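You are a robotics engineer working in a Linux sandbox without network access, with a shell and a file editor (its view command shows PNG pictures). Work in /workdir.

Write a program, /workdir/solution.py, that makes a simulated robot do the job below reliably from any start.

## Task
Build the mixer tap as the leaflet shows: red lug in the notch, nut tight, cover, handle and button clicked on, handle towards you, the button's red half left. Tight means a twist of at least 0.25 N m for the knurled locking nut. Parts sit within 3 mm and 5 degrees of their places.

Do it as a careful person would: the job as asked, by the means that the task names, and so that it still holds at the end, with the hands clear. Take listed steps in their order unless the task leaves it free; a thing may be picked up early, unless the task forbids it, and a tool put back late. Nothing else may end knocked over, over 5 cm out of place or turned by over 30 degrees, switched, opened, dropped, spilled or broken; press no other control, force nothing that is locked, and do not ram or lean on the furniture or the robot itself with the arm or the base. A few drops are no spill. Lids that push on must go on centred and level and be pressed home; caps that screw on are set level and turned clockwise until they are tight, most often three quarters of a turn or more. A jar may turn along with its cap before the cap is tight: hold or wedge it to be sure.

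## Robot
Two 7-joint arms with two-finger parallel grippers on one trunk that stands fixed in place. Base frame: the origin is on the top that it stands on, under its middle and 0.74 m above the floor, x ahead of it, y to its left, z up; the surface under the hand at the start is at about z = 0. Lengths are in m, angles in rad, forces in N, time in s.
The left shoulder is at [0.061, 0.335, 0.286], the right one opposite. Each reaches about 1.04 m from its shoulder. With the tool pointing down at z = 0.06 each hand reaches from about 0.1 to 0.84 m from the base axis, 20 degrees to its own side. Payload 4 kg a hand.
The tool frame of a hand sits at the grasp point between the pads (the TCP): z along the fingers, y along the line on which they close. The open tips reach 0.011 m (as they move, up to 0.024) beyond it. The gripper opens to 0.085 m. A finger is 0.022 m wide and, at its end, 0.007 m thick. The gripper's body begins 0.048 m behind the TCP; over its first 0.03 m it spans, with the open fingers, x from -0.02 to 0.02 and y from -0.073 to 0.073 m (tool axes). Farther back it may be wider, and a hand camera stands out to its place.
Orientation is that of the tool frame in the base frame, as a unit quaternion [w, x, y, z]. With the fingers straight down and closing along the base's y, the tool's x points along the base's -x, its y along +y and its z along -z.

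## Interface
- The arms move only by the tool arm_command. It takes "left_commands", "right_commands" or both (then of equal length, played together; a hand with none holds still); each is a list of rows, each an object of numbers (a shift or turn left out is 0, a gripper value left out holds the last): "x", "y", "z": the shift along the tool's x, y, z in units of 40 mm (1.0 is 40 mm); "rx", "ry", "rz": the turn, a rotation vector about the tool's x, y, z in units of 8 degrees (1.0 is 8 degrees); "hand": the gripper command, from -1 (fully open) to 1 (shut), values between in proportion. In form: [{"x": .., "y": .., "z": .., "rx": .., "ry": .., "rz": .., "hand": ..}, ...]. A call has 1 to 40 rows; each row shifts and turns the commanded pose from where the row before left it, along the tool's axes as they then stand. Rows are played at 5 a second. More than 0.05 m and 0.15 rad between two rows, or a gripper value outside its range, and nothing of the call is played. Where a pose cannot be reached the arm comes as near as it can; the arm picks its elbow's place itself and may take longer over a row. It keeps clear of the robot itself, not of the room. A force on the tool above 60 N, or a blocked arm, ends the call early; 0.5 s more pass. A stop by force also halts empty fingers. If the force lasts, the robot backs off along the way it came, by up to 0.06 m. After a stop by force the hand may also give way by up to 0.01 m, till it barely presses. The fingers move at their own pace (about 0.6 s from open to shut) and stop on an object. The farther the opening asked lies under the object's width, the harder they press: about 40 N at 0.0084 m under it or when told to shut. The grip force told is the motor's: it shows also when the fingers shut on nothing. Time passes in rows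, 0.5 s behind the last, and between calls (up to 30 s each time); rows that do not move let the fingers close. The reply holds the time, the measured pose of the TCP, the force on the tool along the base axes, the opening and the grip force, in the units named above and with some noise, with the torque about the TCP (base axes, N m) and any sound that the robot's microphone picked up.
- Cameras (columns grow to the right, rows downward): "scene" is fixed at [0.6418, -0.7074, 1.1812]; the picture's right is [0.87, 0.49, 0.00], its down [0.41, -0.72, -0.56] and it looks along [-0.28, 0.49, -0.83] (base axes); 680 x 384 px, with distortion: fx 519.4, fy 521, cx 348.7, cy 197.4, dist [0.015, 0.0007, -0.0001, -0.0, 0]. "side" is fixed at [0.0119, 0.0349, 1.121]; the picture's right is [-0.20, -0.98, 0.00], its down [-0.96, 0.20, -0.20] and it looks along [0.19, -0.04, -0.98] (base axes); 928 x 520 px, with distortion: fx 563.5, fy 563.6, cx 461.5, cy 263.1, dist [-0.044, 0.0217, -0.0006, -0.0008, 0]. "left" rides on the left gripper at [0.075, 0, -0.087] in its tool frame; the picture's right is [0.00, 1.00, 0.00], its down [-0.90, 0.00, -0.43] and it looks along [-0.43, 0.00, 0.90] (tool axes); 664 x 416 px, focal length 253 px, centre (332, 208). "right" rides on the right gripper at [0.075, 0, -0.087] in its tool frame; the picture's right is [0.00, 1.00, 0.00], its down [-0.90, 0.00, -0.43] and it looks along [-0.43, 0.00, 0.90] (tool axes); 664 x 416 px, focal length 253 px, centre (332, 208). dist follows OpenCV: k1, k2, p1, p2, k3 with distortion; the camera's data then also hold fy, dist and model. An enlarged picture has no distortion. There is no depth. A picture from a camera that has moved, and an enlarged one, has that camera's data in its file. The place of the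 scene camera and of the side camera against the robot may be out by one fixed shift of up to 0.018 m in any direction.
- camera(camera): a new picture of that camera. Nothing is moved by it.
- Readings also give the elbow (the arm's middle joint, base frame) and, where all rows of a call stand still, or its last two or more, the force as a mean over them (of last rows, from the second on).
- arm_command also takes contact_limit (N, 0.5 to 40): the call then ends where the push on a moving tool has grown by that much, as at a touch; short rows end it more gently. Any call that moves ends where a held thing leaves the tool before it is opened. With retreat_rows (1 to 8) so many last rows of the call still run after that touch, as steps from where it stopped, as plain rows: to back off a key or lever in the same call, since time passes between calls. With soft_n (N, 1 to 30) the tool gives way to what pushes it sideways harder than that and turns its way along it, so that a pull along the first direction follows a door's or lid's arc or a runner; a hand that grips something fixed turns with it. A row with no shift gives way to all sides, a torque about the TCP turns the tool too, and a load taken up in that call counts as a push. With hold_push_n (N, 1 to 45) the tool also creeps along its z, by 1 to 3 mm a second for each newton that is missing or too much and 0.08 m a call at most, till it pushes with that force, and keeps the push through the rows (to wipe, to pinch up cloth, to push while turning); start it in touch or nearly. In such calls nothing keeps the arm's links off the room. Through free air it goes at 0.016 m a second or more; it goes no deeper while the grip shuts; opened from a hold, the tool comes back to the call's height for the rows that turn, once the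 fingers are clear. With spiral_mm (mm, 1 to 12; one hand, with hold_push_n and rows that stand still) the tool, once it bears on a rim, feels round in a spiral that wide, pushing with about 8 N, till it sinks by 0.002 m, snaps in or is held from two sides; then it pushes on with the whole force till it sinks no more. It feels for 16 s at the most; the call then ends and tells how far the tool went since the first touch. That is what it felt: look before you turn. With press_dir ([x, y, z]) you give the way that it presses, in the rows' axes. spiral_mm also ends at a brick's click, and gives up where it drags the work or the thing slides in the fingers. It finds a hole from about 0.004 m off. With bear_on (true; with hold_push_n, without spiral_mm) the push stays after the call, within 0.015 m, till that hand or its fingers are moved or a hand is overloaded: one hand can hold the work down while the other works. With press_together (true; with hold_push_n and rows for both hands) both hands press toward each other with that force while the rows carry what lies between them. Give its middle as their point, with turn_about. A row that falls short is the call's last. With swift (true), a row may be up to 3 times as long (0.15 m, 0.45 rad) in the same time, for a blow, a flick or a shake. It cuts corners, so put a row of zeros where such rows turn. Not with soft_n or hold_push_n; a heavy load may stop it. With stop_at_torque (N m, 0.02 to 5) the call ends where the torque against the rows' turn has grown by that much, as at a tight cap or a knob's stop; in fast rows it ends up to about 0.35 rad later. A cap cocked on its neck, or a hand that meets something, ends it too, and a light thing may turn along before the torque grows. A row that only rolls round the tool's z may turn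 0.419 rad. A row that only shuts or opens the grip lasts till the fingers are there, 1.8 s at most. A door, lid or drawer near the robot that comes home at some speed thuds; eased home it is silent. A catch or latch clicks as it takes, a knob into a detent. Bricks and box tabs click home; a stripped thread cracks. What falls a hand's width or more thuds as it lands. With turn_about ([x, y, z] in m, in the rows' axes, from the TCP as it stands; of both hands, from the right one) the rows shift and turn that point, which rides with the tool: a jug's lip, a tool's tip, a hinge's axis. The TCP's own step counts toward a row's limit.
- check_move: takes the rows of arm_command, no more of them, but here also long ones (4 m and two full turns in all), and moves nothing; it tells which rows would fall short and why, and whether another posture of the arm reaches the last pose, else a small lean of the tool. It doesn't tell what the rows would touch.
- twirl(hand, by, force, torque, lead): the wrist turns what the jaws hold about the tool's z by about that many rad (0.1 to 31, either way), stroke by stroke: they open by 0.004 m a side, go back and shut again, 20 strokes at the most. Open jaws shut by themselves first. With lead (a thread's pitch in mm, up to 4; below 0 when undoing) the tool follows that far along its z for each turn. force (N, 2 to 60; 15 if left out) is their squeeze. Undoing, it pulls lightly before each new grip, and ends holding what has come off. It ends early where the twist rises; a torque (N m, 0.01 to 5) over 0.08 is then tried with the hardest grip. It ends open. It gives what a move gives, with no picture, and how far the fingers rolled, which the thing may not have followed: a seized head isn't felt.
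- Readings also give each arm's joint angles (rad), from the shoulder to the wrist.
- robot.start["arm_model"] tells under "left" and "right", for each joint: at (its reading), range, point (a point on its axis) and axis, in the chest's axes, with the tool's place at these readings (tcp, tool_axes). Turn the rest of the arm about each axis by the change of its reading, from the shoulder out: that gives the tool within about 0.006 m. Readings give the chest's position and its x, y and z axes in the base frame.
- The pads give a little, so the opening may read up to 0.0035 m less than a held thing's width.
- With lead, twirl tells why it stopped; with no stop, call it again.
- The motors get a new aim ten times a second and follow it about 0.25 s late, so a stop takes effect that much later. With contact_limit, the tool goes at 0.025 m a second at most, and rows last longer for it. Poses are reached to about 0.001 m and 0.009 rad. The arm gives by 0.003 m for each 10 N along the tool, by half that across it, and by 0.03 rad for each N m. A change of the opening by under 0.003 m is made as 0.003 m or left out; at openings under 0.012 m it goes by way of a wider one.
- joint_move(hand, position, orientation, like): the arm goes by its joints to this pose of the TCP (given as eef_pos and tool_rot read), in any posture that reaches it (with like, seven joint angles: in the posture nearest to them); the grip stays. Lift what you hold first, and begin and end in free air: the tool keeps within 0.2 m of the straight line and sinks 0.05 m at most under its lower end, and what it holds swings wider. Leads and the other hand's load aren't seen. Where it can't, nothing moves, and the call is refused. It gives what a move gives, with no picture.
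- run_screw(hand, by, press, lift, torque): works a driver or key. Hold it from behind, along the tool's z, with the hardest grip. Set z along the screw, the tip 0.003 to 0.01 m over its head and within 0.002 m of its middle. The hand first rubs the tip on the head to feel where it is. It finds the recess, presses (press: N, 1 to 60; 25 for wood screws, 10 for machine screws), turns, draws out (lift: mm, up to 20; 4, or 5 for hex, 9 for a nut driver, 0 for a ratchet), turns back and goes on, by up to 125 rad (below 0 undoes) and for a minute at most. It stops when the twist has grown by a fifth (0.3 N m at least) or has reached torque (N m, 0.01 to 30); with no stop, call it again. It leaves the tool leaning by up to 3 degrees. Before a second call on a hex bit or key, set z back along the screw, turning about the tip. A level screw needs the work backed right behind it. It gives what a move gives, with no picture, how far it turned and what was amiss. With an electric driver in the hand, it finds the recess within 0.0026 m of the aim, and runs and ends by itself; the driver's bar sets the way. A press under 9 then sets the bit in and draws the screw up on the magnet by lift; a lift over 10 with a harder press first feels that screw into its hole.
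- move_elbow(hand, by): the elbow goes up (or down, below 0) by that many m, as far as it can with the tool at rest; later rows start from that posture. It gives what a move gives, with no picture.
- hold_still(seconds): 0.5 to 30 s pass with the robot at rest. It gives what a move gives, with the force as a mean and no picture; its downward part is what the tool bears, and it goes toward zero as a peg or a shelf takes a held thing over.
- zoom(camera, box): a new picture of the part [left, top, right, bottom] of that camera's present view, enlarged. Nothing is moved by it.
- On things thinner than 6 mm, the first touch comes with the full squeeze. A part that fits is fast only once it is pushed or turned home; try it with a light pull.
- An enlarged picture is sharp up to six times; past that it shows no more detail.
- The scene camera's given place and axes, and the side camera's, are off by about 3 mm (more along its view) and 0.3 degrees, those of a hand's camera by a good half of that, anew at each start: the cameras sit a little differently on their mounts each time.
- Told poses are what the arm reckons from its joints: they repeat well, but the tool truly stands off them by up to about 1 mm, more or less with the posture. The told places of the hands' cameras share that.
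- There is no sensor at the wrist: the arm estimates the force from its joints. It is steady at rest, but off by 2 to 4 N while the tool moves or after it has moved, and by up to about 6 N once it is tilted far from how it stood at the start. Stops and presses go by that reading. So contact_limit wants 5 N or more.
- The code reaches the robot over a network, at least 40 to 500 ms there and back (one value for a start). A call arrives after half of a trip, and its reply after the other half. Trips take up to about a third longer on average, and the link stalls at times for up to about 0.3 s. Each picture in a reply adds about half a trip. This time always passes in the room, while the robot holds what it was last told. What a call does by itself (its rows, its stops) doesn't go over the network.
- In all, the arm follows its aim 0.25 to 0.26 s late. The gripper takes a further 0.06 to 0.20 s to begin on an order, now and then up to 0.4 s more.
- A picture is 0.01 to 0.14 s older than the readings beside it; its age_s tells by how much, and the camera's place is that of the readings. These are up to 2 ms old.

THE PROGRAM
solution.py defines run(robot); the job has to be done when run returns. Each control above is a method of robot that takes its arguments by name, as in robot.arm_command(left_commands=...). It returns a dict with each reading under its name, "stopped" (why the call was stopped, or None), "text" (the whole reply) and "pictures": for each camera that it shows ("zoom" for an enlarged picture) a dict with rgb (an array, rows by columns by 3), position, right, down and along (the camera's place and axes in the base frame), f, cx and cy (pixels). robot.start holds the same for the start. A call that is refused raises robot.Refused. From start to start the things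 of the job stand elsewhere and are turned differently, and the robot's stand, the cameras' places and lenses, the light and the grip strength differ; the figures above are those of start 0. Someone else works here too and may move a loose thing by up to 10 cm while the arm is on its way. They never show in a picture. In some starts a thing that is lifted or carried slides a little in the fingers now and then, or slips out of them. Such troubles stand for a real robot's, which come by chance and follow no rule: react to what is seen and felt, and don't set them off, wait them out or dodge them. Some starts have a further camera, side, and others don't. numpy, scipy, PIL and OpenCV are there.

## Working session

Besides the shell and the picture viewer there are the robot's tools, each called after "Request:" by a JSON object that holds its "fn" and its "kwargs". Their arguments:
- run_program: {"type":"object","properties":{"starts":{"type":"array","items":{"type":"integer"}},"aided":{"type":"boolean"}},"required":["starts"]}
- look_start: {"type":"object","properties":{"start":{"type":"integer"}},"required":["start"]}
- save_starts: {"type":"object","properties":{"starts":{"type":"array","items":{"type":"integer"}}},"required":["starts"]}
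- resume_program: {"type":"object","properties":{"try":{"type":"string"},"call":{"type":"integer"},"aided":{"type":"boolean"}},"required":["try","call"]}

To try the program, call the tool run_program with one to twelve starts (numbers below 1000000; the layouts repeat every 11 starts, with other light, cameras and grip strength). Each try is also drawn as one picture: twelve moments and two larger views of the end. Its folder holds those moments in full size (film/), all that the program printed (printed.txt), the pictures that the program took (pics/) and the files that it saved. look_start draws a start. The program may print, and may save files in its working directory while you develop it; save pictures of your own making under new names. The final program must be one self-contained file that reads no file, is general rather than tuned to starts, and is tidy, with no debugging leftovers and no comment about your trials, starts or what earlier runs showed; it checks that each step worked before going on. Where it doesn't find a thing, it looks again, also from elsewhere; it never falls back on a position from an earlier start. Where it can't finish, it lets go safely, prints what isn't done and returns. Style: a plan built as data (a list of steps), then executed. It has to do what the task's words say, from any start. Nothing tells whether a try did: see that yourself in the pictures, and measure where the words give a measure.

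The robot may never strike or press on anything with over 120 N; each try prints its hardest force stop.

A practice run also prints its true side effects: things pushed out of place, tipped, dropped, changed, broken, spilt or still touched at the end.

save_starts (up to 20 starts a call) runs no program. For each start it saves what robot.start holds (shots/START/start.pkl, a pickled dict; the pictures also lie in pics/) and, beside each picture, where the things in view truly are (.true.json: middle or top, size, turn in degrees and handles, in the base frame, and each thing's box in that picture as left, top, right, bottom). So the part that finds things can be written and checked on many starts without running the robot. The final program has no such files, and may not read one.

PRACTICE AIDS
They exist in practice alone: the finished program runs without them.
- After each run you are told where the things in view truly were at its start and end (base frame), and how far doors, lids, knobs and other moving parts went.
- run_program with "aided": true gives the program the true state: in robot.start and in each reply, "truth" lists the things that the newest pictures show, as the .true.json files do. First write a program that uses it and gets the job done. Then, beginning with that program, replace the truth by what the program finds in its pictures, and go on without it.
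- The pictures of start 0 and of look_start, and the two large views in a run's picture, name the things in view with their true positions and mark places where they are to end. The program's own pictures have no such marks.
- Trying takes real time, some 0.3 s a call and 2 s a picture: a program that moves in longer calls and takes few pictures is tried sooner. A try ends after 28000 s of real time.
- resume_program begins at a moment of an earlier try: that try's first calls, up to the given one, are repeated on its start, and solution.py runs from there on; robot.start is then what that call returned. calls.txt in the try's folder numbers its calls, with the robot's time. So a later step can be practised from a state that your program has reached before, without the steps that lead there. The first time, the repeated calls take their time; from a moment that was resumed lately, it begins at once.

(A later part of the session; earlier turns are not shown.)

```bash
cd /workdir; cat src/70_scout.py src/80_hands.py
```

```text
# ---------------------------------------------------------------- knowing where things are

STATIONS = (((0.25, -0.14), 180), ((0.25, -0.14), 0), ((0.27, 0.26), 180), ((0.27, 0.26), 0))
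MORE_STATIONS = (((0.2, 0.45), 0), ((0.12, 0.17), 0), ((0.12, -0.17), 0), ((0.25, -0.45), 0), ((0.25, 0.05), 90),
                 ((0.25, 0.05), -90), ((0.42, 0.45), 180), ((0.42, -0.35), 180), ((0.38, 0.05), 180),
                 ((0.0, 0.17), 90), ((0.0, -0.17), -90), ((0.1, 0.55), -90), ((0.1, -0.55), 90))
STATION_HEIGHT = 0.36


@dataclass(frozen=True, eq=False)
class Seat:
    """Where a part goes: the heights of its underside (mm) as it meets the tap and when home, and its turn."""
    kind: Kind
    meets: float
    home: float
    turn: float = 0
    press: float = 45       # the opening of the fingers when their tips press it down

    def on(self, tap):
        return raised(tap @ turned(self.turn * DEG), self.home * MM)


@dataclass(eq=False)
class Part:
    seat: Seat
    kind: Kind
    pose: np.ndarray = None         # None while it is held or lost
    last_place: np.ndarray = None
    mounted: bool = False
    clicked: bool = False
    covered: bool = False           # by the parts above it

    @property
    def name(self):
        return self.kind.name

    def lose(self, place):
        self.pose, self.last_place, self.mounted = None, place, False

    def pillars(self):
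        if self.pose is None:
            return np.zeros((0, 8))
        ends = carried(self.pose, [(0, 0, 0), (0, 0, self.kind.height * MM)])
        radius = self.kind.radius * MM + np.linalg.norm(np.diff(ends[:, :2], axis=0)) / 2
        return np.vstack([pillar(ends.mean(0), radius, *np.sort(ends[:, 2])),
                          pillars_of(carried_balls(self.pose, self.kind.limb_balls))])


class Scout(Mover):
    """Finds the tap and the parts."""

    def __init__(self, robot, seats):
        super().__init__(robot)
        self.parts, self.tap, self.rest = {seat: Part(seat, seat.kind) for seat in seats}, None, []

    def loose(self):
        return [part for part in self.parts.values() if not part.mounted]

    def pillars(self, but=None, stack=True):
        """The robot's frame, the rings' rest, the tap and the parts; without the stack, only the limbs of what is mounted."""
        pillars = [self.frame_parts, *self.rest]
        if self.tap is not None:
            pillars.append(pillar(self.tap[:3, 3], 3 * MM, 0, 0.03, heading(self.tap), (0.052, 0.072)))
            pillars += [pillar(self.tap[:3, 3], BODY.radius * MM, 0, BODY.height * MM)] * stack
        pillars += [part.pillars()[int(part.mounted and not stack):] for part in self.parts.values() if part is not but]
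        return np.vstack(pillars)

    def stack_height(self):
        return max([BODY.height] + [part.seat.home + part.kind.height for part in self.parts.values() if part.mounted]) * MM

    def look_down(self, place, yaw):
        """A view from above at a station, by whichever arm gets there best."""
        dx, dy, turn = grid((0, -0.04, 0.04), (0, -0.04, 0.04), np.array([0, -15, 15, -40, 40]) * DEG)
        poses = hands_down(np.column_stack([place[0] + dx, place[1] + dy, np.full(len(dx), STATION_HEIGHT)]),
                           yaw * DEG + turn)[:, None]
        arm = self.take(route for arm in self.arms for route in routes(
            arm, poses, hand_balls(FULL_OPENING), self.frame_parts, self.room, 10 * np.hypot(dx, dy) + 2 * np.abs(turn))).arm
        if arm.opening < FULL_OPENING - 5 * MM:
            arm.set_opening(FULL_OPENING)
        wide = arm.picture()
        self.room.add(wide)
        return View.from_above([wide] + arm.tiles())

    def search(self, stations, wanted, least=1):
        """Looks from one station after another, till the wanted parts are found; notes all loose parts that it sees."""
        found = []
        for index, station in enumerate(stations):
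            try:
                view = self.look_down(*station)
            except Setback:
                continue
            names = [part.name for part in self.loose()] + [BODY.name] * (self.tap is None)
            found += [each for each in sightings(view, names) if not self.through_tap(each)]
            self.note(agreed(found, names), view)
            self.room.leave_out(self.pillars())
            if index + 1 >= least and self.tap is not None and all(part.pose is not None for part in wanted):
                return
        raise Missing("not found: " + (", ".join(part.name for part in wanted if part.pose is None) or BODY.name))

    def through_tap(self, sighting):
        return (self.tap is not None and sighting.kind is not BODY
                and sighting.miss(carried(self.tap, bar((0, 0, 0.06), (0, 0, 0.12)))) < 15 * MM)

    def note(self, seen, view):
        unseen = self.loose()
        for sighting in seen:
            if sighting.kind is BODY:
                self.tap = self.facing_robot(sighting.pose, view)
                continue
            part = min((part for part in unseen if part.name == sighting.kind.name),
                       key=lambda part: 0.04 if part.pose is None else apart(part.pose, sighting.pose)[0])
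            part.kind, part.pose = sighting.kind, sighting.pose
            unseen.remove(part)

    @staticmethod
    def facing_robot(pose, view):
        """The tap's frame, its x square to the block's long side and towards the robot: the side of the notch."""
        guesses = [pose @ turned(angle * DEG) for angle in range(0, 180, 2)]
        block, _ = refine(view, BLOCK, scan(view, BLOCK, guesses, 5 * MM), (2 * MM, 2 * MM, MM, 1e-4, 1e-4, 0.05))
        towards = np.arctan2(-pose[1, 3], -pose[0, 3])
        angle = towards + wrapped(heading(block) - towards, np.pi)
        return frame(pose[:3, 3] * [1, 1, 0], spin(2, angle))

    def survey(self):
        self.search(STATIONS + MORE_STATIONS, self.loose(), len(STATIONS))
        self.rest = [pillar(part.pose[:3, 3], 3 * MM, 0, height, heading(part.pose), (0.042, width))
                     for part in self.loose() if part.kind.rise == REST_HEIGHT
                     for height, width in ((0.012, 0.013), (0.006, 0.018))]

    def find_again(self, part):
        place = part.last_place[:2]
        towards = np.arctan2(place[1], place[0]) / DEG
        others = sorted(STATIONS + MORE_STATIONS, key=lambda station: np.linalg.norm(station[0] - place))
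        self.search([(place, towards), (place, towards + 180), *others], [part])

    def measure_body(self):
        for arm in self.arms:
            self.calibrate(arm)
        self.tap[:3, 3] = np.mean([arm.tap[:3, 3] for arm in self.arms], axis=0)

    def calibrate(self, arm):
        """Looks at the body's rim from several sides, to learn how the camera sits and where the arm finds the tap."""
        tour = ((0, CARRY_HEIGHT), (0, 0.15), (55, 0.2), (110, 0.15), (110, 0.25))
        poses = np.array([[hand_down(self.tap[:3, 3] + UP * height, yaw + turn * DEG) for turn, height in tour]
                          for yaw in YAWS])
        route = self.take(routes(arm, poses, hand_balls(FULL_OPENING), self.pillars(), self.room))
        arm.mount, body, cameras, rims, blocks = np.zeros(6), self.tap, [], [], []
        for pose in route.poses:
            arm.move(pose)
            view = arm.zoom(carried(body, BODY.top)[0], 0.036)
            body, quality = sighted(view, BODY, body, 10 * MM)
            if quality > 0.35:
                cameras.append(view.pose)
                rims.append(np.linalg.solve(view.pose, body @ np.append(BODY.top, 1))[:3])
        if len(rims) < 4:
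            raise Setback("the rim of the tap body isn't clear to see")
        rims, cameras = np.array(rims), np.array(cameras)

        def misfit(guess):
            errors = (carried(cameras @ twist(guess[:6]), rims[:, None])[:, 0] - guess[6:]) / (0.002 * rims[:, 2:])
            return np.hstack([errors.ravel(), guess[:3] / (2 * MM), guess[3:6] / 0.003, (guess[8] - BODY.top[2]) / MM])

        fit = least_squares(misfit, np.append(np.zeros(6), self.tap[:3, 3] + BODY.top), x_scale=MM, loss="soft_l1")
        arm.mount, arm.tap = fit.x[:6], frame(fit.x[6:] - BODY.top, self.tap[:3, :3])

    def look_closely(self, arm, part):
        """Renews the part's pose from a close picture; tells whether it lies as it was thought to."""
        before, lay = part.pose, part.kind
        view = arm.zoom(carried(before, lay.top)[0], 0.1 if lay.limb else (lay.radius + 22) * MM)
        flat = before @ np.linalg.inv(lay.stance)
        best = max((lying(view, kind, flat @ kind.stance, 14 * MM) for kind in KINDS if kind.name == lay.name),
                   key=lambda each: each.score)
        if best.score < 0.3:
            part.lose(before[:3, 3])
            return False
        part.kind, part.pose = best.kind, best.pose
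        if not lay.marks and abs(wrapped(heading(best.pose) - heading(before))) > np.pi / 2:
            part.pose = part.pose @ turned(np.pi)
        distance, angle = apart(before, part.pose)
        return best.kind is lay and distance < 16 * MM and angle < 14 * DEG

    @staticmethod
    def still_there(arm, part):
        view = arm.zoom(carried(part.pose, part.kind.top)[0], (part.kind.radius + 22) * MM)
        return refine(view, part.kind.outline, part.pose, (MM, MM, MM, 0.01, 0.01, 0.01))[1] > 0.25

    def stand_over(self, tips, opening, bias=0.0, yaws=YAWS, aside=np.zeros(3)):
        """Sets a hand upright on the tap's axis, or aside from it, with its finger tips at this height."""
        choices = []
        for arm in self.arms:
            tools = hands_down(arm.tap[:3, 3] + aside + UP * (tips + tip_reach(opening)), yaws)
            choices += routes(arm, np.stack([at_least(tools, CARRY_HEIGHT), tools], axis=1), hand_balls(opening),
                              self.pillars(stack=False), self.room, bias + 0.5 * (arm is not self.worker))
        route = self.take(choices)
        route.arm.set_opening(opening)
        route.arm.move(raised(route.poses[1], 0.02))
        route.arm.settle(route.poses[1])
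        return route.arm

    def inspect(self, part, from_elsewhere=False):
        """Finds a part on the tap; returns by how much it stands above its seat (mm) and is turned from it (degrees)."""
        seat, arm = part.seat, self.worker
        stack = [each.seat.home + each.kind.height for each in self.parts.values() if each.mounted and part.covered]
        above = max(seat.home + seat.kind.height, BODY.height, *stack) * MM + 0.05
        travel = (seat.meets - seat.home) * MM
        self.rise(arm, above)
        if arm.opening < 50 * MM:
            arm.set_opening(FULL_OPENING)
        for view_number in range(3):
            if view_number or from_elsewhere:
                arm = self.stand_over(above, FULL_OPENING, 3 * (np.abs(wrapped(YAWS - heading(arm.aim))) < 1))
            expected = seat.on(arm.tap)
            view = arm.zoom(carried(raised(expected, 0.6 * travel), seat.kind.top)[0], 0.09 if seat.kind.limb else 0.05)
            pose, quality = (swivelled(view, seat.kind, expected) if part.covered
                             else seated(view, seat.kind, expected, travel + 8 * MM))
            excess = (pose[2, 3] - expected[2, 3]) / MM
            if quality > 0.4 and excess > -2.8:
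                part.pose, part.mounted = pose, True
                return excess, wrapped(heading(pose) - heading(expected)) / DEG * bool(seat.kind.marks)
        part.lose(self.tap[:3, 3])
        raise Setback(f"the {part.name} isn't to be seen on the tap")


# ---------------------------------------------------------------- taking parts and putting them down

SQUEEZE = 12 * MM
LOOK_BACK, HOVER = 70 * MM, 12 * MM
CLEAR_OF_PARTS = 0.085
LOWEST_TCP = 0.09       # below this the palm would meet the top of the tap body


@dataclass
class Load:
    """A part in a hand; held is its pose in the tool frame."""
    arm: Arm
    part: Part
    grip: Grip
    held: np.ndarray
    offers: int = 0

    @property
    def pose(self):
        return self.arm.pose @ self.held

    @property
    def tips(self):
        """The height of the fingers' lowest corner in the part's frame, in mm."""
        corners = [(x * MM, 0, tip_reach(self.grip.width * MM)) for x in (-11, 11)]
        return carried(np.linalg.inv(self.held), corners)[:, 2].min() / MM

    def tool(self, poses):
        return poses @ np.linalg.inv(self.held)


class Handler(Scout):
    """Picks parts up, carries them and lets go of them."""

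    def __init__(self, robot, seats):
        super().__init__(robot, seats)
        self.load = None

    def ways_on(self, arm, part, held, turns, start=None):
        """Routes that bring a held part onto the tap at one of the turns: from high above it to its lowest."""
        seat = part.seat
        tools = np.array([arm.tap @ turned(turn) for turn in turns]) @ np.linalg.inv(held)
        lowest = at_least(raised(tools, seat.home * MM), LOWEST_TCP)
        hover = raised(tools, seat.meets * MM + HOVER)
        poses = np.stack([at_least(raised(hover, 0.04), CARRY_HEIGHT), hover, lowest], axis=1)
        return routes(arm, poses, hand_balls(part.kind.grip.opening), self.pillars(but=part, stack=False), self.room,
                      cargo=carried_balls(held, part.kind.limb_balls), start=start)

    def grasps(self, part):
        """Routes to the part, rated by how well the arm can then also bring it to its seat."""
        grip = part.kind.grip
        grips, leans = grip.poses()
        tools = part.pose @ grips
        look = tools @ frame((0, 0, -LOOK_BACK))
        turns = [part.seat.turn * DEG] if part.kind.marks else YAWS[::4]
        hand, pillars = hand_balls(grip.opening), self.pillars(but=part)
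        for arm in self.arms:
            poses = np.stack([arm.overhead(look, CARRY_HEIGHT), look, tools, arm.overhead(tools, CARRY_HEIGHT)], axis=1)
            for route in routes(arm, poses, hand, pillars, self.room, 3 * np.abs(leans))[:24]:
                for onward in self.ways_on(arm, part, np.linalg.inv(grips[route.choice]), turns, route.joints[-1])[:1]:
                    yield replace(route, cost=route.cost + onward.cost)

    def fetch(self, part):
        for _ in range(4):
            if part.pose is None:
                self.find_again(part)
            route = self.take(self.grasps(part))
            load = Load(route.arm, part, part.kind.grip, np.linalg.solve(route.poses[2], part.pose))
            load.arm.set_opening(load.grip.opening)
            load.arm.move(route.poses[1])
            if self.look_closely(load.arm, part):
                back = min(0.045, (part.kind.height - load.grip.tips + 4) * MM)
                load.arm.settle(load.tool(part.pose) @ frame((0, 0, -back)))
                if self.still_there(load.arm, part):
                    return self.grasp(load)
        raise Setback(f"the {part.name} isn't where it was seen")

    def grasp(self, load):
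        arm, part, grip = load.arm, load.part, load.grip
        goal = load.tool(part.pose)
        arm.line(raised(goal, -4 * MM * grip.felt), step=(2 if grip.felt else 4) * MM, contact_limit=6)
        if arm.pose[2, 3] > goal[2, 3] + 2.5 * MM:
            raise Setback(f"the fingers met something on their way to the {part.name}")
        arm.set_opening(grip.width * MM - SQUEEZE)
        load.held = np.linalg.solve(arm.pose, part.pose)
        self.load, part.pose = load, None
        arm.loaded, arm.cargo = True, carried_balls(load.held, part.kind.limb_balls)
        self.feel_hold()
        arm.line(raised(arm.aim, 0.035), step=8 * MM)
        self.feel_hold()

    def low_way(self, goal, lift, extra_turn):
        """Tool poses that take the load straight to above the goal, just clear of loose parts and of the tap."""
        start, shares = self.load.pose, np.linspace(0, 1, 16)
        turn = Rotation.from_matrix(goal[:3, :3] @ start[:3, :3].T).as_rotvec()
        places = np.linspace(start[:3, 3], goal[:3, 3], len(shares))
        from_tap = np.linalg.norm(places[:, :2] - self.tap[:2, 3], axis=1)
        over_tap = max(self.stack_height(), self.load.part.seat.meets * MM) + HOVER + 5 * MM
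        places[:, 2] = lift + np.interp(from_tap, (0.07, 0.2), (over_tap, CLEAR_OF_PARTS))
        rotations = spin(2, extra_turn * shares) @ Rotation.from_rotvec(np.outer(shares, turn)).as_matrix() @ start[:3, :3]
        return self.load.tool(np.array([frame(*each) for each in zip(places, rotations)]))

    def carry(self, choices):
        """Takes the load to above the second pose of one of the routes; low where that is clear, so it can't fall far."""
        load, arm, kind = self.load, self.load.arm, self.load.part.seat.kind
        ways = list(product(choices[:8], (0, 0.04, 0.09), (0, -2 * np.pi, 2 * np.pi)))
        if ways:
            paths = np.array([self.low_way(route.poses[1] @ load.held, lift, turn) for route, lift, turn in ways])
            underside = carried_balls(load.held, balls(circle(kind.radius * MM - 6 * MM, 6 * MM, 10), 6 * MM))
            moving = np.vstack([hand_balls(arm.opening), arm.cargo, underside])
            bias = np.array([route.cost - choices[0].cost + 8 * lift + 0.05 * abs(turn) for route, lift, turn in ways])
            for path in routes(arm, paths, moving, self.pillars(), self.room, bias)[:5]:
                route = ways[path.choice][0]
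                if path.cost < 4 and np.abs(path.joints[0] - arm.joints).max() < 2:
                    self.make_way(arm, np.vstack([path.joints[::3], route.joints[1:]]))
                    if "fall short" not in arm.check([*path.poses, *route.poses[1:]]):
                        arm.follow(path.poses)
                        return route
        return self.take(choices)

    def feel_hold(self):
        """Checks by the opening that the part is between the fingers."""
        if not -4.5 * MM < self.load.arm.opening - self.load.grip.width * MM < 3 * MM:
            raise Dropped(f"the {self.load.part.name} isn't in the fingers")

    def look_at_load(self):
        """Renews the part's pose in the hand; returns by how much it had shifted."""
        self.feel_hold()
        load, kind = self.load, self.load.part.seat.kind
        view = load.arm.zoom(carried(load.pose, kind.top)[0], (kind.radius + (24 if kind.limb else 12)) * MM)
        pose, quality = gripped(view, kind, load.pose, load.arm.pose)
        shift = apart(pose, load.pose)[0]
        if quality < 0.35:
            raise Setback(f"the {kind.name} isn't clear to see in the fingers")
        load.held = np.linalg.solve(load.arm.pose, pose)
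        return shift

    def let_go(self, mounted):
        load, self.load = self.load, None
        load.arm.loaded, load.arm.cargo = False, NO_BALLS
        load.part.pose, load.part.mounted = load.part.seat.on(load.arm.tap) if mounted else load.pose, mounted
        load.arm.set_opening(load.grip.opening)

    def set_down(self, reserved=NO_BALLS):
        """Sets the load on bare table, with room for the fingers all round, and away from the reserved balls."""
        load, kind = self.load, self.load.part.seat.kind
        arm, pillars = load.arm, np.vstack([self.pillars(), pillars_of(reserved)])
        dx, dy, turn = grid(*[np.arange(-0.3, 0.31, 0.03)] * 2, YAWS[::4])
        spots = np.column_stack([load.pose[0, 3] + dx, load.pose[1, 3] + dy, np.zeros(len(dx))])
        space = np.minimum(self.room.gaps(balls(spots, 0)), np.min([beside(spots, each) for each in pillars], axis=0))
        chosen = np.flatnonzero(space > kind.radius * MM + 0.035)
        tools = load.tool(np.array([frame(spots[index]) @ turned(turn[index]) @ kind.stance for index in chosen]))
        bias = 4 * np.hypot(dx, dy)[chosen] + 25 * np.maximum(0.1 - space[chosen], 0)
        route = self.carry(routes(arm, np.stack([arm.overhead(tools, CARRY_HEIGHT), tools], axis=1),
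                                  hand_balls(load.grip.opening), pillars, self.room, bias, arm.cargo))
        arm.move(raised(route.poses[1], 0.02), step=0.025)
        arm.line(raised(route.poses[1], -6 * MM), step=2 * MM, contact_limit=6)
        load.part.kind = kind
        self.let_go(mounted=False)
        load.part.pose = route.poses[1] @ load.held
        arm.line(arm.aim @ frame((0, 0, -0.04)))

    def recover(self, setback):
        """After a setback: notes where a dropped part left the hand, and regrips one that didn't go on twice."""
        load = self.load
        if load and isinstance(setback, Dropped):
            over_tap = np.linalg.norm((load.pose - self.tap)[:2, 3]) < 0.015
            self.let_go(mounted=over_tap)
            if not over_tap:
                load.part.lose(load.pose[:3, 3])
        elif load and load.offers > 1:
            self.set_down()
```

```bash
cd /workdir; cat src/85_job.py src/90_plan.py dev/hooks.py dev/dbg.py
```

```text
# ---------------------------------------------------------------- building the tap

TIGHT, THREAD_PITCH, THREAD_START = 0.45, 1.5, 114
CLICK_FORCE = 38


class Job(Handler):
    """The steps of the plan; each may be called again after a setback."""

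    def offer(self, part):
        """Brings the part to just above where it meets the tap; returns its place there at height zero."""
        if self.load is None:
            self.fetch(part)
        load, seat = self.load, part.seat
        load.offers += 1
        turns = [seat.turn * DEG] if seat.kind.marks else YAWS
        route = self.carry(self.ways_on(load.arm, part, load.held, turns))
        self.feel_hold()
        place = load.arm.tap @ turned(turns[route.choice])
        load.arm.move(raised(route.poses[1], 5 * MM), step=0.025)
        for _ in range(3):
            shift = self.look_at_load()
            load.arm.settle(load.tool(raised(place, (seat.meets + 5) * MM)))
            if shift < 2 * MM:
                break
        return place

    def lower(self, place, height, force, step=2 * MM):
        """Lowers the load to the height (mm) or till it meets this force; returns the height that it came to."""
        load = self.load
        load.arm.line(load.tool(raised(place, height * MM)), step=step, contact_limit=force)
        return (load.pose[2, 3] - place[2, 3]) / MM

    def enter(self, place, height, slack):
        """Lowers the load to within slack of the height (mm); where it bears on a rim, feels for the way in."""
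        load = self.load
        if self.lower(place, height - 2, 7) > height + slack:
            load.arm.feel_round(7)
            reached = load.pose[2, 3] - place[2, 3]
            if reached / MM > height + slack:
                raise Setback(f"the {load.part.name} doesn't go on")
            load.held = np.linalg.solve(load.arm.pose, raised(place, reached))

    def confirm(self, part, height=2.5, turn=3.5):
        """Checks that the part is within this height (mm) and turn (degrees) of its seat, by a second look if need be."""
        for from_elsewhere in False, True:
            excess, twisted = self.inspect(part, from_elsewhere)
            if excess < height and abs(twisted) < turn:
                return
        raise Setback(f"the {part.name} sits {excess:.0f} mm high and {twisted:.0f} degrees round")

    def press(self, part, force):
        """Presses the part down with the finger tips, from where it was last seen."""
        seat = part.seat
        face = seat.kind.height * MM
        arm = self.stand_over(part.pose[2, 3] + face + seat.kind.radius * MM * tilt(part.pose) + 5 * MM, seat.press * MM)
        deepest = seat.home * MM + face + tip_reach(seat.press * MM) - 19 * MM
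        arm.line(raised(arm.aim, max(deepest, LOWEST_TCP) - arm.aim[2, 3]), step=MM, contact_limit=force)

    def turn_home(self, part):
        """Looks at a mounted part and turns it to its heading; returns by how much it stands above its seat."""
        excess, twisted = self.inspect(part)
        if abs(twisted) > 2:
            grip = part.seat.kind.steering or part.seat.kind.grip
            arm = self.stand_over(part.pose[2, 3] + (grip.tips + 1) * MM, grip.opening,
                                  yaws=heading(part.pose) + np.array(grip.turns) * DEG,
                                  aside=spin(2, heading(part.pose))[:, 0] * grip.ahead * MM)
            arm.set_opening(grip.width * MM - 2 * MM)
            arm.line(arm.tap @ turned(-twisted * DEG) @ np.linalg.solve(arm.tap, arm.aim), step=8 * MM)
            arm.set_opening(grip.opening)
            self.confirm(part, height=np.inf)
        return excess

    def unhook(self, part):
        """Pushes the high side of a ring off the body's rim, with the backs of the fingers."""
        arm = self.stand_over((BODY.height + 1) * MM, 0, yaws=np.arctan2(*part.pose[1::-1, 2]) + np.array([90, -90]) * DEG)
        arm.set_opening(26 * MM)

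    def tamp(self, part):
        """Presses down a ring that hangs on the tube. Below the fingers' reach, the next ring takes it along."""
        allowed = max(3, LOWEST_TCP / MM - 14 - part.seat.home - part.kind.height)
        excess = self.turn_home(part)
        if part.pose[2, 3] + BODY.radius * MM * np.tan(tilt(part.pose)) > (BODY.height - 1.5) * MM:
            self.unhook(part)
            excess = self.turn_home(part)
        if excess > allowed:
            self.press(part, 15)
            self.confirm(part, allowed)

    def drop_on(self, part):
        """For the ring that is held by its wall, where a finger stops on the rim. Let go, it slides down."""
        if not part.mounted:
            place, arm = self.offer(part), self.load.arm
            self.lower(place, part.seat.meets - 3, 6, MM)
            arm.line(raised(arm.pose, 0.8 * MM))
            self.let_go(mounted=True)
        self.tamp(part)

    def slide_on(self, part):
        if not part.mounted:
            place, load, seat = self.offer(part), self.load, part.seat
            deepest = max(seat.home + (1.5 - load.tips if load.tips < -1 else -2),
                          (LOWEST_TCP - load.tool(place)[2, 3]) / MM)
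            self.enter(place, np.clip(deepest + 2, seat.meets - 7, seat.meets - 3.5), 2)
            if deepest < seat.meets - 12:
                self.lower(place, deepest, 12, 4 * MM)
            self.let_go(mounted=True)
        self.tamp(part)

    def clear_below(self, spout):
        """Puts aside the parts that would be out of reach under the mounted spout."""
        limb = carried_balls(spout.seat.on(self.tap), spout.kind.limb_balls)
        if self.load:
            self.set_down(limb)
        for part in self.loose():
            if part is not spout and part.pose is None:
                self.find_again(part)
            if part is not spout and np.linalg.norm(limb[:, :2] - part.pose[:2, 3], axis=1).min() < 0.065:
                self.fetch(part)
                self.set_down(limb)

    def key_in(self, part):
        """For the cartridge: where its lug lands on the rim, it is tried a little to either side."""
        if not part.mounted:
            place, seat = self.offer(part), part.seat
            self.enter(place, seat.meets - 10, 3)
            for turn in (0, 4, -4, 8, -8):
                self.load.arm.move(self.load.tool(raised(place @ turned(turn * DEG), (seat.home + 12) * MM)), step=4 * MM)
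                if self.lower(place @ turned(turn * DEG), seat.home - 3, 8) < seat.home + 3.5:
                    break
            else:
                raise Setback("the lug doesn't find the notch")
            self.let_go(mounted=True)
        self.confirm(part)

    def screw_on(self, part):
        if not part.mounted:
            self.enter(self.offer(part), THREAD_START - 2, 5)
            self.let_go(mounted=True)
        excess, _ = self.inspect(part)
        arm = self.stand_over((part.seat.home + excess + NUT.grip.tips) * MM, NUT.grip.opening)
        stopped = arm.twirl(45, THREAD_PITCH, TIGHT)
        self.confirm(part, height=1.8)
        if "torque asked" not in (stopped or ""):
            raise Setback(f"the nut isn't tight: {stopped or 'it keeps turning'}")

    def click_on(self, part):
        seat, clicks = part.seat, sum(arm.clicks for arm in self.arms)
        if not part.mounted:
            self.enter(self.offer(part), seat.home, 4.5)
            self.let_go(mounted=True)
        self.turn_home(part)
        self.press(part, CLICK_FORCE)
        part.clicked |= sum(arm.clicks for arm in self.arms) > clicks
        self.confirm(part)
        if not part.clicked:
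            raise Setback(f"the {part.name} didn't click")

    def straighten(self, spout):
        """The spout swivels, and the nut may have taken it along."""
        spout.covered = True
        self.turn_home(spout)

    def withdraw(self):
        if self.load:
            self.set_down()
        for arm in self.arms:
            self.rise(arm)


# ---------------------------------------------------------------- the plan

@dataclass(frozen=True)
class Step:
    goal: str
    action: object
    seat: Seat = None


SPOUT_SEAT = Seat(SPOUT, 118, 51.5)
PLAN = [
    Step("parts found", Job.survey),
    Step("tap body measured", Job.measure_body),
    Step("gasket on the body", Job.drop_on, Seat(GASKET, 118, 30)),
    Step("plinth ring on the gasket", Job.slide_on, Seat(PLINTH, 118, 34)),
    Step("lower slide ring on", Job.slide_on, Seat(SLIDE, 118, 47)),
    Step("room made for the spout", Job.clear_below, SPOUT_SEAT),
    Step("spout on", Job.slide_on, SPOUT_SEAT),
    Step("upper slide ring on", Job.slide_on, Seat(SLIDE, 118, 101.5)),
    Step("cartridge in, its red lug in the notch", Job.key_in, Seat(CARTRIDGE, 118, 80)),
    Step("nut tight", Job.screw_on, Seat(NUT, 140, 108)),
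    Step("spout towards the robot", Job.straighten, SPOUT_SEAT),
    Step("dome cover clicked on", Job.click_on, Seat(DOME, 135, 108, press=34)),
    Step("handle clicked on, towards the robot", Job.click_on, Seat(HANDLE, 152, 135.5, press=0)),
    Step("button clicked on, red half left", Job.click_on, Seat(BUTTON, 165, 157.3, -90, press=0)),
    Step("hands clear", Job.withdraw),
]
ATTEMPTS = 10


def achieve(job, step):
    """Tries the step till its checks pass; tells whether they did."""
    setback = None
    for _ in range(ATTEMPTS):
        try:
            if setback:
                job.recover(setback)
            step.action(job, *([job.parts[step.seat]] if step.seat else []))
            return True
        except Setback as trouble:
            setback = trouble
            print(f"{step.goal}: {trouble}")
            if isinstance(trouble, Missing):
                break
    return False


def run(robot):
    job = Job(robot, [step.seat for step in PLAN if step.seat])
    for index, step in enumerate(PLAN):
        if not achieve(job, step):
            left = PLAN[index:-1] if achieve(job, PLAN[-1]) else PLAN[index:]
            print("Not done: " + "; ".join(step.goal for step in left))
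            return
    print("The tap is built.")

# ---- development hooks
import functools, os
_N=[0];_JOB=[None];_TRUTH={};_CALLS=[0]
import builtins
def _log(*a):
    with open('log.txt','a') as f: builtins.print(*a,file=f)
def print(*a): _log('!!',*a);builtins.print(*a,flush=True)
def _wrapfit(name):
    f=globals()[name]
    @functools.wraps(f)
    def g(view,kind,guess,*a,**k):
        r=f(view,kind,guess,*a,**k)
        if view.size[0]>1000: return r
        P,q=(r.pose,r.score) if isinstance(r,Sighting) else r
        _N[0]+=1;nm=f"f{_N[0]:03d}_{name}_{kind.name.split()[0]}"
        im=show(view,[(kind.outline,P)]);cv2.imwrite(nm+'.jpg',im,[1,90])
        job=_JOB[0];arm=min(job.arms,key=lambda a:np.linalg.norm((a.pose@CAMERA)[:3,3]-view.eye))
        pickle.dump(dict(rgb=np.clip(view.rgb,0,255).astype(np.uint8),pose=view.pose,f=view.f,centre=view.centre,kind=KINDS.index(kind),guess=guess,args=a,fit=P,q=q,tool=arm.pose,opening=arm.opening),open(nm+'.pkl','wb'))
        _log(f"    {nm} q {q:.2f} {ps(P)} | d {np.round((P[:3,3]-guess[:3,3])*1000,1)} {apart(P,guess)[1]/DEG:.1f}deg")
        return r
    globals()[name]=g
for _n in ('lying','sighted','gripped','seated','swivelled'): _wrapfit(_n)
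class _Rb:
    def __init__(s,r): s._r=r
    def __getattr__(s,k):
        f=getattr(s._r,k)
        if not callable(f) or k=='Refused': return f
        def g(**a):
            _CALLS[0]+=1
            try: r=f(**a)
            except s._r.Refused as e:
                _log('    REFUSED',k,e);raise
            if k=='check_move' and 'short' in r['text'] and len(list(a.values())[0])>1: _log('    CHECK',r['text'][:200])
            if k in('arm_command','joint_move','twirl','hold_still'):
                n=a.get('hand') or ('left' if 'left_commands' in a else 'right')
                ex=" ".join(l for l in r["text"].split("\n") if not l.startswith(("left_","right_","time_s","chest","left joints","right joints"))).strip().replace("the force on the tool changed by as much as was asked; the commanded pose now lies on the row's line, as far along as the tool got","TOUCH")
                o={x:y for x,y in a.items() if x not in('left_commands','right_commands','hand','position','orientation','like')}
                rows=a.get(n+'_commands',[]);hand=[round(x['hand'],2) for x in rows if 'hand' in x]
                if VERBOSE or r['stopped'] or 'sound' in ex or o:
                    _log(f"   #{_CALLS[0]} t{r['time_s']:.0f} {n[0]} {k[:5]}{len(rows)} {o or ''}{hand or ''} p{np.round(np.array(r[n+'_eef_pos'])*1000,1)} F{np.round(r[n+'_force'],1)} w{r[n+'_gripper_width']*1000:.1f} {ex[:300]}")
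            return r
        return g
VERBOSE=True
def _wrapm(cls,name,post=None):
    f=getattr(cls,name)
    @functools.wraps(f)
    def g(self,*a,**k):
        r=f(self,*a,**k)
        post(self,r,*a)
        return r
    setattr(cls,name,g)
def _desc(T):
    z=T[:3,2];return f"yaw {heading(T)/DEG:.0f} lean {np.arccos(-z[2])/DEG:.0f}"
_wrapm(Mover,'take',lambda s,r,*a:_log(f"  take {r.arm.name} cost {r.cost:.2f} {_desc(r.poses[-1])} swivel {r.joints[0][2]:.2f}"))
_wrapm(Scout,'calibrate',lambda s,r,arm:_log('  calib',arm.name,np.round(arm.mount*1000,1),ps(arm.tap)))
_wrapm(Job,'lower',lambda s,r,*a:_log(f'  lower to {a[1]:.1f} -> {r:.1f}'))
_wrapm(Scout,'search',lambda s,r,*a:_log('  search:',ps(s.tap),'\n'+'\n'.join(f"      {p.kind.name} {p.kind.rise} {ps(p.pose) if p.pose is not None else None}" for p in s.loose())))
def _still(arm,part):
    view = arm.zoom(carried(part.pose, part.kind.top)[0], (part.kind.radius + 22) * MM)
    P,q=refine(view, part.kind.outline, part.pose, (MM, MM, MM, 0.01, 0.01, 0.01))
    _N[0]+=1;nm=f"f{_N[0]:03d}_still_{part.name.split()[0]}";cv2.imwrite(nm+'.jpg',show(view,[(part.kind.outline,P)]),[1,85])
    _log(f"    {nm} q {q:.2f} d {np.round((P[:3,3]-part.pose[:3,3])*1000,1)}");return q>0.25
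Scout.still_there=staticmethod(_still)
_achieve=achieve
_wrapm(Scout,'inspect',lambda s,r,p,*a:_log(f'  inspect {p.name} {r[0]:.1f} mm {r[1]:.1f} deg'))
_wrapm(Handler,'carry',lambda s,r,*a:_log(f'  carried, tcp z {s.load.arm.aim[2,3]:.3f} {_desc(r.poses[-1])}'))
def _state(job):
    return dict(rest=job.rest,tap=job.tap,parts=[(KINDS.index(p.kind),p.pose,p.last_place,p.mounted,p.clicked) for p in job.parts.values()],
        arms=[(a.mount,a.tap,a.gain) for a in job.arms],worker=job.arms.index(job.worker),room=(job.room.free,job.room.known),start={k:job.robot.start[k] for k in('arm_model','pictures')})
def achieve(job,step):
    _JOB[0]=job;i=PLAN.index(step)
    if RESUME and i<RESUME[1]: return True
    if RESUME and i==RESUME[1]:
        st=_ST[0];job.tap=st['tap'];job.rest=st.get('rest',[]);job.worker=job.arms[st['worker']]
        for p,(k,*r) in zip(job.parts.values(),st['parts']): p.kind=KINDS[k];p.pose,p.last_place,p.mounted,p.clicked=r
        for a,x in zip(job.arms,st['arms']): a.mount,a.tap,a.gain=x
        job.room.free,job.room.known=st['room'];job.room.leave_out(job.pillars())
    if RESUME and i==RESUME[1]: TWEAK(job)
    import gzip;pickle.dump(_state(job),gzip.open(f'state{i}.pkl','wb',1))
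    _log(f"=== {i} {step.goal} (call {_CALLS[0]}, t {job.arms[0].readings['time_s']:.0f}, real {time.time()-_T0:.0f})")
    if STOP is not None and i>=STOP: return True
    return _achieve(job,step)
_run=run;_ST=[None];_T0=time.time()
RESUME=None;STOP=None;TWEAK=lambda job:None
def run(robot):
    if RESUME:
        import gzip;_ST[0]=pickle.load(gzip.open(f'/workdir/{RESUME[0]}/state{RESUME[1]}.pkl','rb'));robot.start.update(_ST[0]['start'])
    _run(_Rb(robot))
START=int(os.getcwd().rsplit('start',1)[-1]) if 'start' in os.getcwd() else 0
LAYOUT={0:'033_start33',1:'031_start23',2:'031_start24',3:'033_start36',4:'033_start37',5:'033_start38',6:'033_start39',7:'027_start7',8:'027_start8',9:'027_start9',10:'031_start21'}
def quick_survey(job):
    import gzip;st=pickle.load(gzip.open(f'/workdir/runs/{LAYOUT[START%11]}/state1.pkl','rb'));job.tap=st['tap']
    for p,(k,*r) in zip(job.parts.values(),st['parts']): p.kind=KINDS[k];p.pose,p.last_place,p.mounted,p.clicked=r
    job.room.free,job.room.known=st['room'];job.search=lambda *a:None;job.survey();del job.search;job.room.leave_out(job.pillars())
def quick(): PLAN[0]=Step('quick',quick_survey)

# ---- development helpers
import pickle, time, sys
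np.set_printoptions(precision=4, suppress=True, linewidth=200)
def show(view, items, name=None, scale=1):
    im = cv2.resize(np.clip(view.rgb[..., ::-1],0,255).astype(np.uint8), None, fx=scale, fy=scale, interpolation=cv2.INTER_CUBIC)
    for outline, pose, *bl in items:
        for u in (view.trace(outline, pose, *bl)[1] + .5) * scale - .5:
            cv2.circle(im, tuple(np.round(u * 16).astype(int)), 14, (255, 0, 255), -1, cv2.LINE_AA, 4)
    if name: cv2.imwrite(name + '.png', im)
    return im
def ps(T):
    return f"xyz {np.round(T[:3,3]*1000,2)} head {heading(T)/DEG:.1f} z {np.round(T[:3,2]/DEG,1)[:2]}"
def load_view(path, mount=np.zeros(6)):
    import json
    p = json.load(open(path[:-4] + '.json')); p['rgb'] = cv2.imread(path)[..., ::-1].copy()
    return View.of(p, mount, np.ones(3))
```

```bash
cd /workdir; ls runs | tail -12; cat dev/sum.sh; dev/sum.sh runs/046_start50 | head -80; grep -h '!!' runs/046_start5[0-7]/log.txt | sort | uniq -c | sort -rn | head -30
```

```text
045_start43
045_start44
045_start45
045_start46
046_start50
046_start51
046_start52
046_start53
046_start54
046_start55
046_start56
046_start57
#!/bin/bash
# short view of a run's log
for r in "$@"; do echo "##### $r"; grep -v "^   #\|^      \|^  take\|^    f0.._sighted" $r/log.txt | cut -c1-150 | awk '/^    f/{printf "%s:%s ", $1,$3; next} {print}' ; done
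##### runs/046_start50
=== 0 parts found (call 0, t 0, real 1)
  search: xyz [257.61 -50.82  -0.  ] head -179.8 z [0. 0.] 
=== 1 tap body measured (call 40, t 42, real 69)
  calib left [ 1.5 -1.  -0.3  0.8 -1.5 -0.9] xyz [253.95 -50.39   0.02] head -179.8 z [0. 0.]
  calib right [ 0.3 -1.7 -0.4  1.2  0.8  0.3] xyz [255.55 -49.89   0.05] head -179.8 z [0. 0.]
=== 2 gasket on the body (call 69, t 76, real 83)
f011_lying_gasket:0.00 f012_lying_gasket:0.88 f013_still_gasket:0.72   carried, tcp z 0.201 yaw 165 lean 24
f014_gripped_gasket:0.64 f015_gripped_gasket:0.65   lower to 115.0 -> 117.8
f016_seated_gasket:0.85   inspect gasket -0.3 mm -0.0 deg
=== 3 plinth ring on the gasket (call 99, t 113, real 100)
f017_lying_plinth:0.90 f018_still_plinth:0.08 f019_lying_plinth:0.00   search: xyz [254.75 -50.14   0.03] head -179.8 z [0. 0.] 
f020_lying_plinth:0.92 f021_still_plinth:0.91   carried, tcp z 0.156 yaw 165 lean 0
f022_gripped_plinth:0.87   lower to 109.0 -> 108.4
  lower to 69.3 -> 68.4
f023_seated_plinth:0.88   inspect plinth ring 0.1 mm -0.0 deg
=== 4 lower slide ring on (call 151, t 174, real 134)
f024_lying_slide:0.00 f025_lying_slide:0.92 f026_still_slide:0.85   carried, tcp z 0.150 yaw 75 lean 0
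f027_gripped_slide:0.80   lower to 109.0 -> 108.7
  lower to 75.4 -> 75.3
f028_seated_slide:0.77   inspect slide ring 0.3 mm 0.0 deg
=== 5 room made for the spout (call 174, t 207, real 146)
f029_lying_slide:0.00 f030_lying_slide:0.86 f031_still_slide:0.90   carried, tcp z 0.107 yaw -75 lean 16
=== 6 spout on (call 193, t 234, real 156)
f032_lying_spout:0.89 f033_lying_spout:0.44 f034_still_spout:0.93   carried, tcp z 0.178 yaw 150 lean 10
f035_gripped_spout:0.79   lower to 109.0 -> 109.5
  lower to 49.5 -> 51.4
f036_seated_spout:0.75   inspect spout 0.1 mm -0.0 deg
=== 7 upper slide ring on (call 218, t 278, real 173)
f037_lying_slide:0.91 f038_lying_slide:0.00 f039_still_slide:0.88   carried, tcp z 0.156 yaw -60 lean 0
f040_gripped_slide:0.79   lower to 109.0 -> 108.6
  lower to 99.5 -> 101.3
f041_seated_slide:0.84   inspect slide ring 0.3 mm -0.0 deg
=== 8 cartridge in, its red lug in the notch (call 241, t 310, real 187)
f042_lying_cartridge:0.56 f043_still_cartridge:0.85   carried, tcp z 0.218 yaw 90 lean 12
f044_gripped_cartridge:0.81   lower to 106.0 -> 105.6
  lower to 77.0 -> 79.5
f045_seated_cartridge:0.87   inspect cartridge -0.1 mm -0.2 deg
=== 9 nut tight (call 267, t 355, real 208)
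f046_lying_nut:0.62 f047_still_nut:0.65   carried, tcp z 0.193 yaw 150 lean 0
f048_gripped_nut:0.59   lower to 110.0 -> 114.1
f049_seated_nut:0.59   inspect nut 5.8 mm -0.0 deg
f050_seated_nut:0.50   inspect nut 0.7 mm -0.0 deg
=== 10 spout towards the robot (call 303, t 521, real 299)
f051_swivelled_spout:0.69   inspect spout 0.0 mm 0.5 deg
=== 11 dome cover clicked on (call 305, t 523, real 300)
f052_lying_dome:0.96 f053_still_dome:0.95   carried, tcp z 0.191 yaw 105 lean 0
f054_gripped_dome:0.76   lower to 106.0 -> 108.8
f055_seated_dome:0.88   inspect dome cover 1.2 mm 0.0 deg
f056_seated_dome:0.85   inspect dome cover -0.1 mm 0.0 deg
=== 12 handle clicked on, towards the robot (call 340, t 572, real 318)
f057_lying_handle:0.64 f058_still_handle:0.64   carried, tcp z 0.195 yaw 0 lean 0
f059_gripped_handle:0.76 f060_gripped_handle:0.78   lower to 133.5 -> 136.1
f061_seated_handle:0.63   inspect handle -1.9 mm -0.5 deg
f062_seated_handle:0.66 f063_seated_handle:0.71   inspect handle 1.6 mm 0.1 deg
=== 13 button clicked on, red half left (call 383, t 631, real 339)
f064_lying_button:1.04 f065_still_button:0.88   carried, tcp z 0.208 yaw -15 lean 0
f066_gripped_button:0.73   lower to 155.3 -> 161.5
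f067_seated_button:0.85   inspect button 1.3 mm 10.0 deg
f068_seated_button:0.85   inspect button 1.3 mm 0.8 deg
f069_seated_button:0.84   inspect button 0.6 mm 0.6 deg
=== 14 hands clear (call 431, t 691, real 359)
!! The tap is built.
      8 !! button clicked on, red half left: the button isn't where it was seen
      7 !! The tap is built.
      1 !! plinth ring on the gasket: the part slipped out of the fingers
      1 !! nut tight: the part slipped out of the fingers
      1 !! cartridge in, its red lug in the notch: the part slipped out of the fingers
      1 !! button clicked on, red half left: the button isn't to be seen on the tap
      1 !! button clicked on, red half left: the button isn't in the fingers
      1 !! Not done: button clicked on, red half left
```

```bash
cd /workdir; grep -n "=== 13" -A60 runs/046_start53/log.txt | cut -c1-230 | head -120; du -sh runs; df -h /workdir | tail -1
```

```text
342:=== 13 button clicked on, red half left (call 331, t 635, real 326)
343-   #333 t641 r joint0  p[ 370.9 -244.9  290.2] F[-0.5 -0.7 -1.8] w85.1 
344-  take right cost 0.74 yaw -105 lean 0 swivel -0.00
345-   #335 t643 r arm_c1 [0.15] p[ 370.9 -244.9  290.1] F[-0.5 -0.7 -1.7] w36.5 
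346-   #336 t644 r arm_c6  p[ 370.7 -244.5   95.9] F[-0.5 -0.8 -0.3] w36.5 
347-    f058_lying_button q 1.03 xyz [ 367.68 -241.34   -0.13] head 164.7 z [-0. -0.] | d [-2.9  3.3 -0.1] 0.2deg
348-   #338 t646 r arm_c3  p[ 367.7 -241.2   39.8] F[ 0.3 -0.6  0.1] w36.5 
349-    f059_still_button q 0.90 d [-0.3  0.3 -0.5]
350-   #340 t648 r arm_c4 {'contact_limit': 6} p[ 367.8 -241.4   25.6] F[-1.5  0.3  0.2] w36.5 
351-   #341 t649 r arm_c1 [0.81] p[ 367.7 -241.4   25.6] F[-1.4  0.3  0.2] w20.0 
352-   #342 t651 r arm_c5  p[ 367.5 -241.3   60.7] F[ 0.  -1.1 -2.6] w20.0 
353-   #343 t652 l arm_c4  p[ 254.5 -100.1  289.6] F[-0.7 -1.1  0.3] w84.8 
354-   #344 t654 l joint0  p[289.9 137.8 369.7] F[-0.1 -1.3  0.6] w84.8 
355-   #346 t663 r arm_c40  p[ 275.2 -125.2  207.9] F[-1.   0.5 -1. ] w14.4 
356-   #347 t666 r arm_c8  p[ 255.  -100.6  207.7] F[-1.  -0.9 -0.1] w14.4 
357-  carried, tcp z 0.208 yaw -180 lean 0
358-!! button clicked on, red half left: the button isn't in the fingers
359-   #348 t667 r arm_c1 [0.15] p[ 255.  -100.7  207.6] F[-1.  -0.7  0. ] w35.5 heard: thud
360-   #349 t668 r arm_c1  p[ 255.  -100.6  218.9] F[-0.3 -0.6 -1.6] w35.5 
361-   #350 t669 r arm_c1 [-1.0] p[ 255.1 -100.3  218.7] F[-0.2 -0.5 -1.3] w85.1 
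362-    f060_seated_button q 0.23 xyz [257.84 -96.08 106.56] head 26.9 z [ 12.8 -24.9] | d [  2.3   4.2 -50.7] 69.0deg
363-   #352 t671 r arm_c3  p[254.7 -99.7 290.1] F[-0.9  0.2  0.2] w85.1 
364-   #354 t675 r joint0  p[ 255.5 -100.6  290. ] F[-0.6  1.9 -1.1] w85.1 
365-  take right cost 0.07 yaw 105 lean 0 swivel -0.00
366-   #356 t676 r arm_c1 [-1.0] p[ 255.6 -100.6  289.9] F[-0.7  1.9 -1.1] w85.1 
367-   #357 t677 r arm_c2  p[ 255.2 -100.   249.6] F[-0.6 -0.3  1. ] w85.1 
368-   #358 t678 r arm_c1  p[ 255.3 -100.4  229.8] F[-0.4  0.9 -0.9] w85.1 
369-    f061_seated_button q 0.33 xyz [ 256.94 -108.21  106.52] head -91.4 z [-6.9 27.2] | d [  1.4  -8.  -50.8] 179.5deg
370-   #360 t680 r arm_c3  p[ 255.4 -100.1  290.6] F[-0.3 -1.1 -1.3] w85.1 
371-   #362 t684 r joint0  p[ 255.7 -100.   289.7] F[-0.2 -1.  -0.5] w85.1 
372-  take right cost 0.06 yaw 45 lean 0 swivel -0.00
373-   #364 t685 r arm_c1 [-1.0] p[ 255.7 -100.   289.8] F[-0.3 -1.  -0.5] w85.1 
374-   #365 t686 r arm_c2  p[255.  -99.9 249.2] F[-0.1  0.  -0.6] w85.1 
375-   #366 t687 r arm_c1  p[ 254.7 -100.8  229.6] F[ 0.5 -0.4 -0.8] w85.1 
376-   #367 t688 r arm_c1  p[255.5 -99.7 229.7] F[ 1.1 -0.7 -0.4] w85.1 
377-    f062_seated_button q 0.18 xyz [247.95 -96.16 106.55] head -160.8 z [ 21.9 -19.8] | d [ -7.6   4.1 -50.7] 108.5deg
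378-!! button clicked on, red half left: the button isn't to be seen on the tap
379-   #369 t690 r arm_c3  p[ 255.5 -100.4  290.5] F[-0.4 -0.9 -1.4] w85.1 
380-   #371 t694 r joint0  p[ 255.4 -100.6  359.4] F[-0.2 -1.8 -1. ] w85.1 
381-  take right cost 0.07 yaw -21 lean 0 swivel -0.00
382-   #380 t699 r joint0  p[ 360.3 -330.7  369.7] F[-0.8  0.1 -2.5] w85.1 
383-   #382 t702 l joint0  p[ 255.1 -100.5  359.6] F[ 0.8 -0.5  1.5] w84.8 
384-  take left cost 0.03 yaw 159 lean 0 swivel 0.00
385-   #392 t706 l joint0  p[ 250.3 -139.8  359.5] F[ 0.2 -0.6  1.6] w84.8 
386-  take left cost 0.03 yaw 180 lean 0 swivel 0.00
387-   #401 t712 l joint0  p[289.8 138.1 370.3] F[ 0.7 -1.   1.5] w84.8 
388-   #403 t715 r joint0  p[ 250.  -139.9  360.3] F[-1.6 -0.3 -0.2] w85.1 
389-  take right cost 0.05 yaw 0 lean 0 swivel -0.00
390-   #412 t720 l joint0  p[360.  330.2 370.1] F[ 1. -1.  0.] w84.8 
391-   #414 t725 r joint0  p[250.3  50.  359.7] F[ 0.2 -0.2 -1.7] w85.1 
392-  take right cost 0.07 yaw 90 lean 0 swivel -0.00
393-   #423 t730 r joint0  p[  89.3 -162.4  370.1] F[ 1.1 -0.3 -0.6] w85.1 
394-   #425 t734 l joint0  p[250.   50.3 359.2] F[ 1.  -0.7  0.3] w84.8 
395-  take left cost 0.06 yaw -90 lean 0 swivel 0.00
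396-   #435 t743 r joint0  p[ 119.4 -169.5  359.9] F[ 0.9  0.2 -1.8] w85.1 
397-  take right cost 0.12 yaw 0 lean 0 swivel -0.00
398-   #445 t752 l joint0  p[340.2  50.2 359.9] F[ 0.1 -0.6  0.2] w84.8 
399-  take left cost 0.55 yaw 180 lean 0 swivel 0.00
400-   #454 t757 r joint0  p[ 220.2 -387.9  370.5] F[-1.1  0.3 -1.7] w85.1 
401-   #456 t765 l joint0  p[  -0.1 -170.2  359.7] F[ 0.8 -0.7 -0.2] w84.8 
402-  take left cost 0.45 yaw -90 lean 0 swivel 0.00
7.5G	runs
/dev/vda        252G  9.1G   73G  12% /
```

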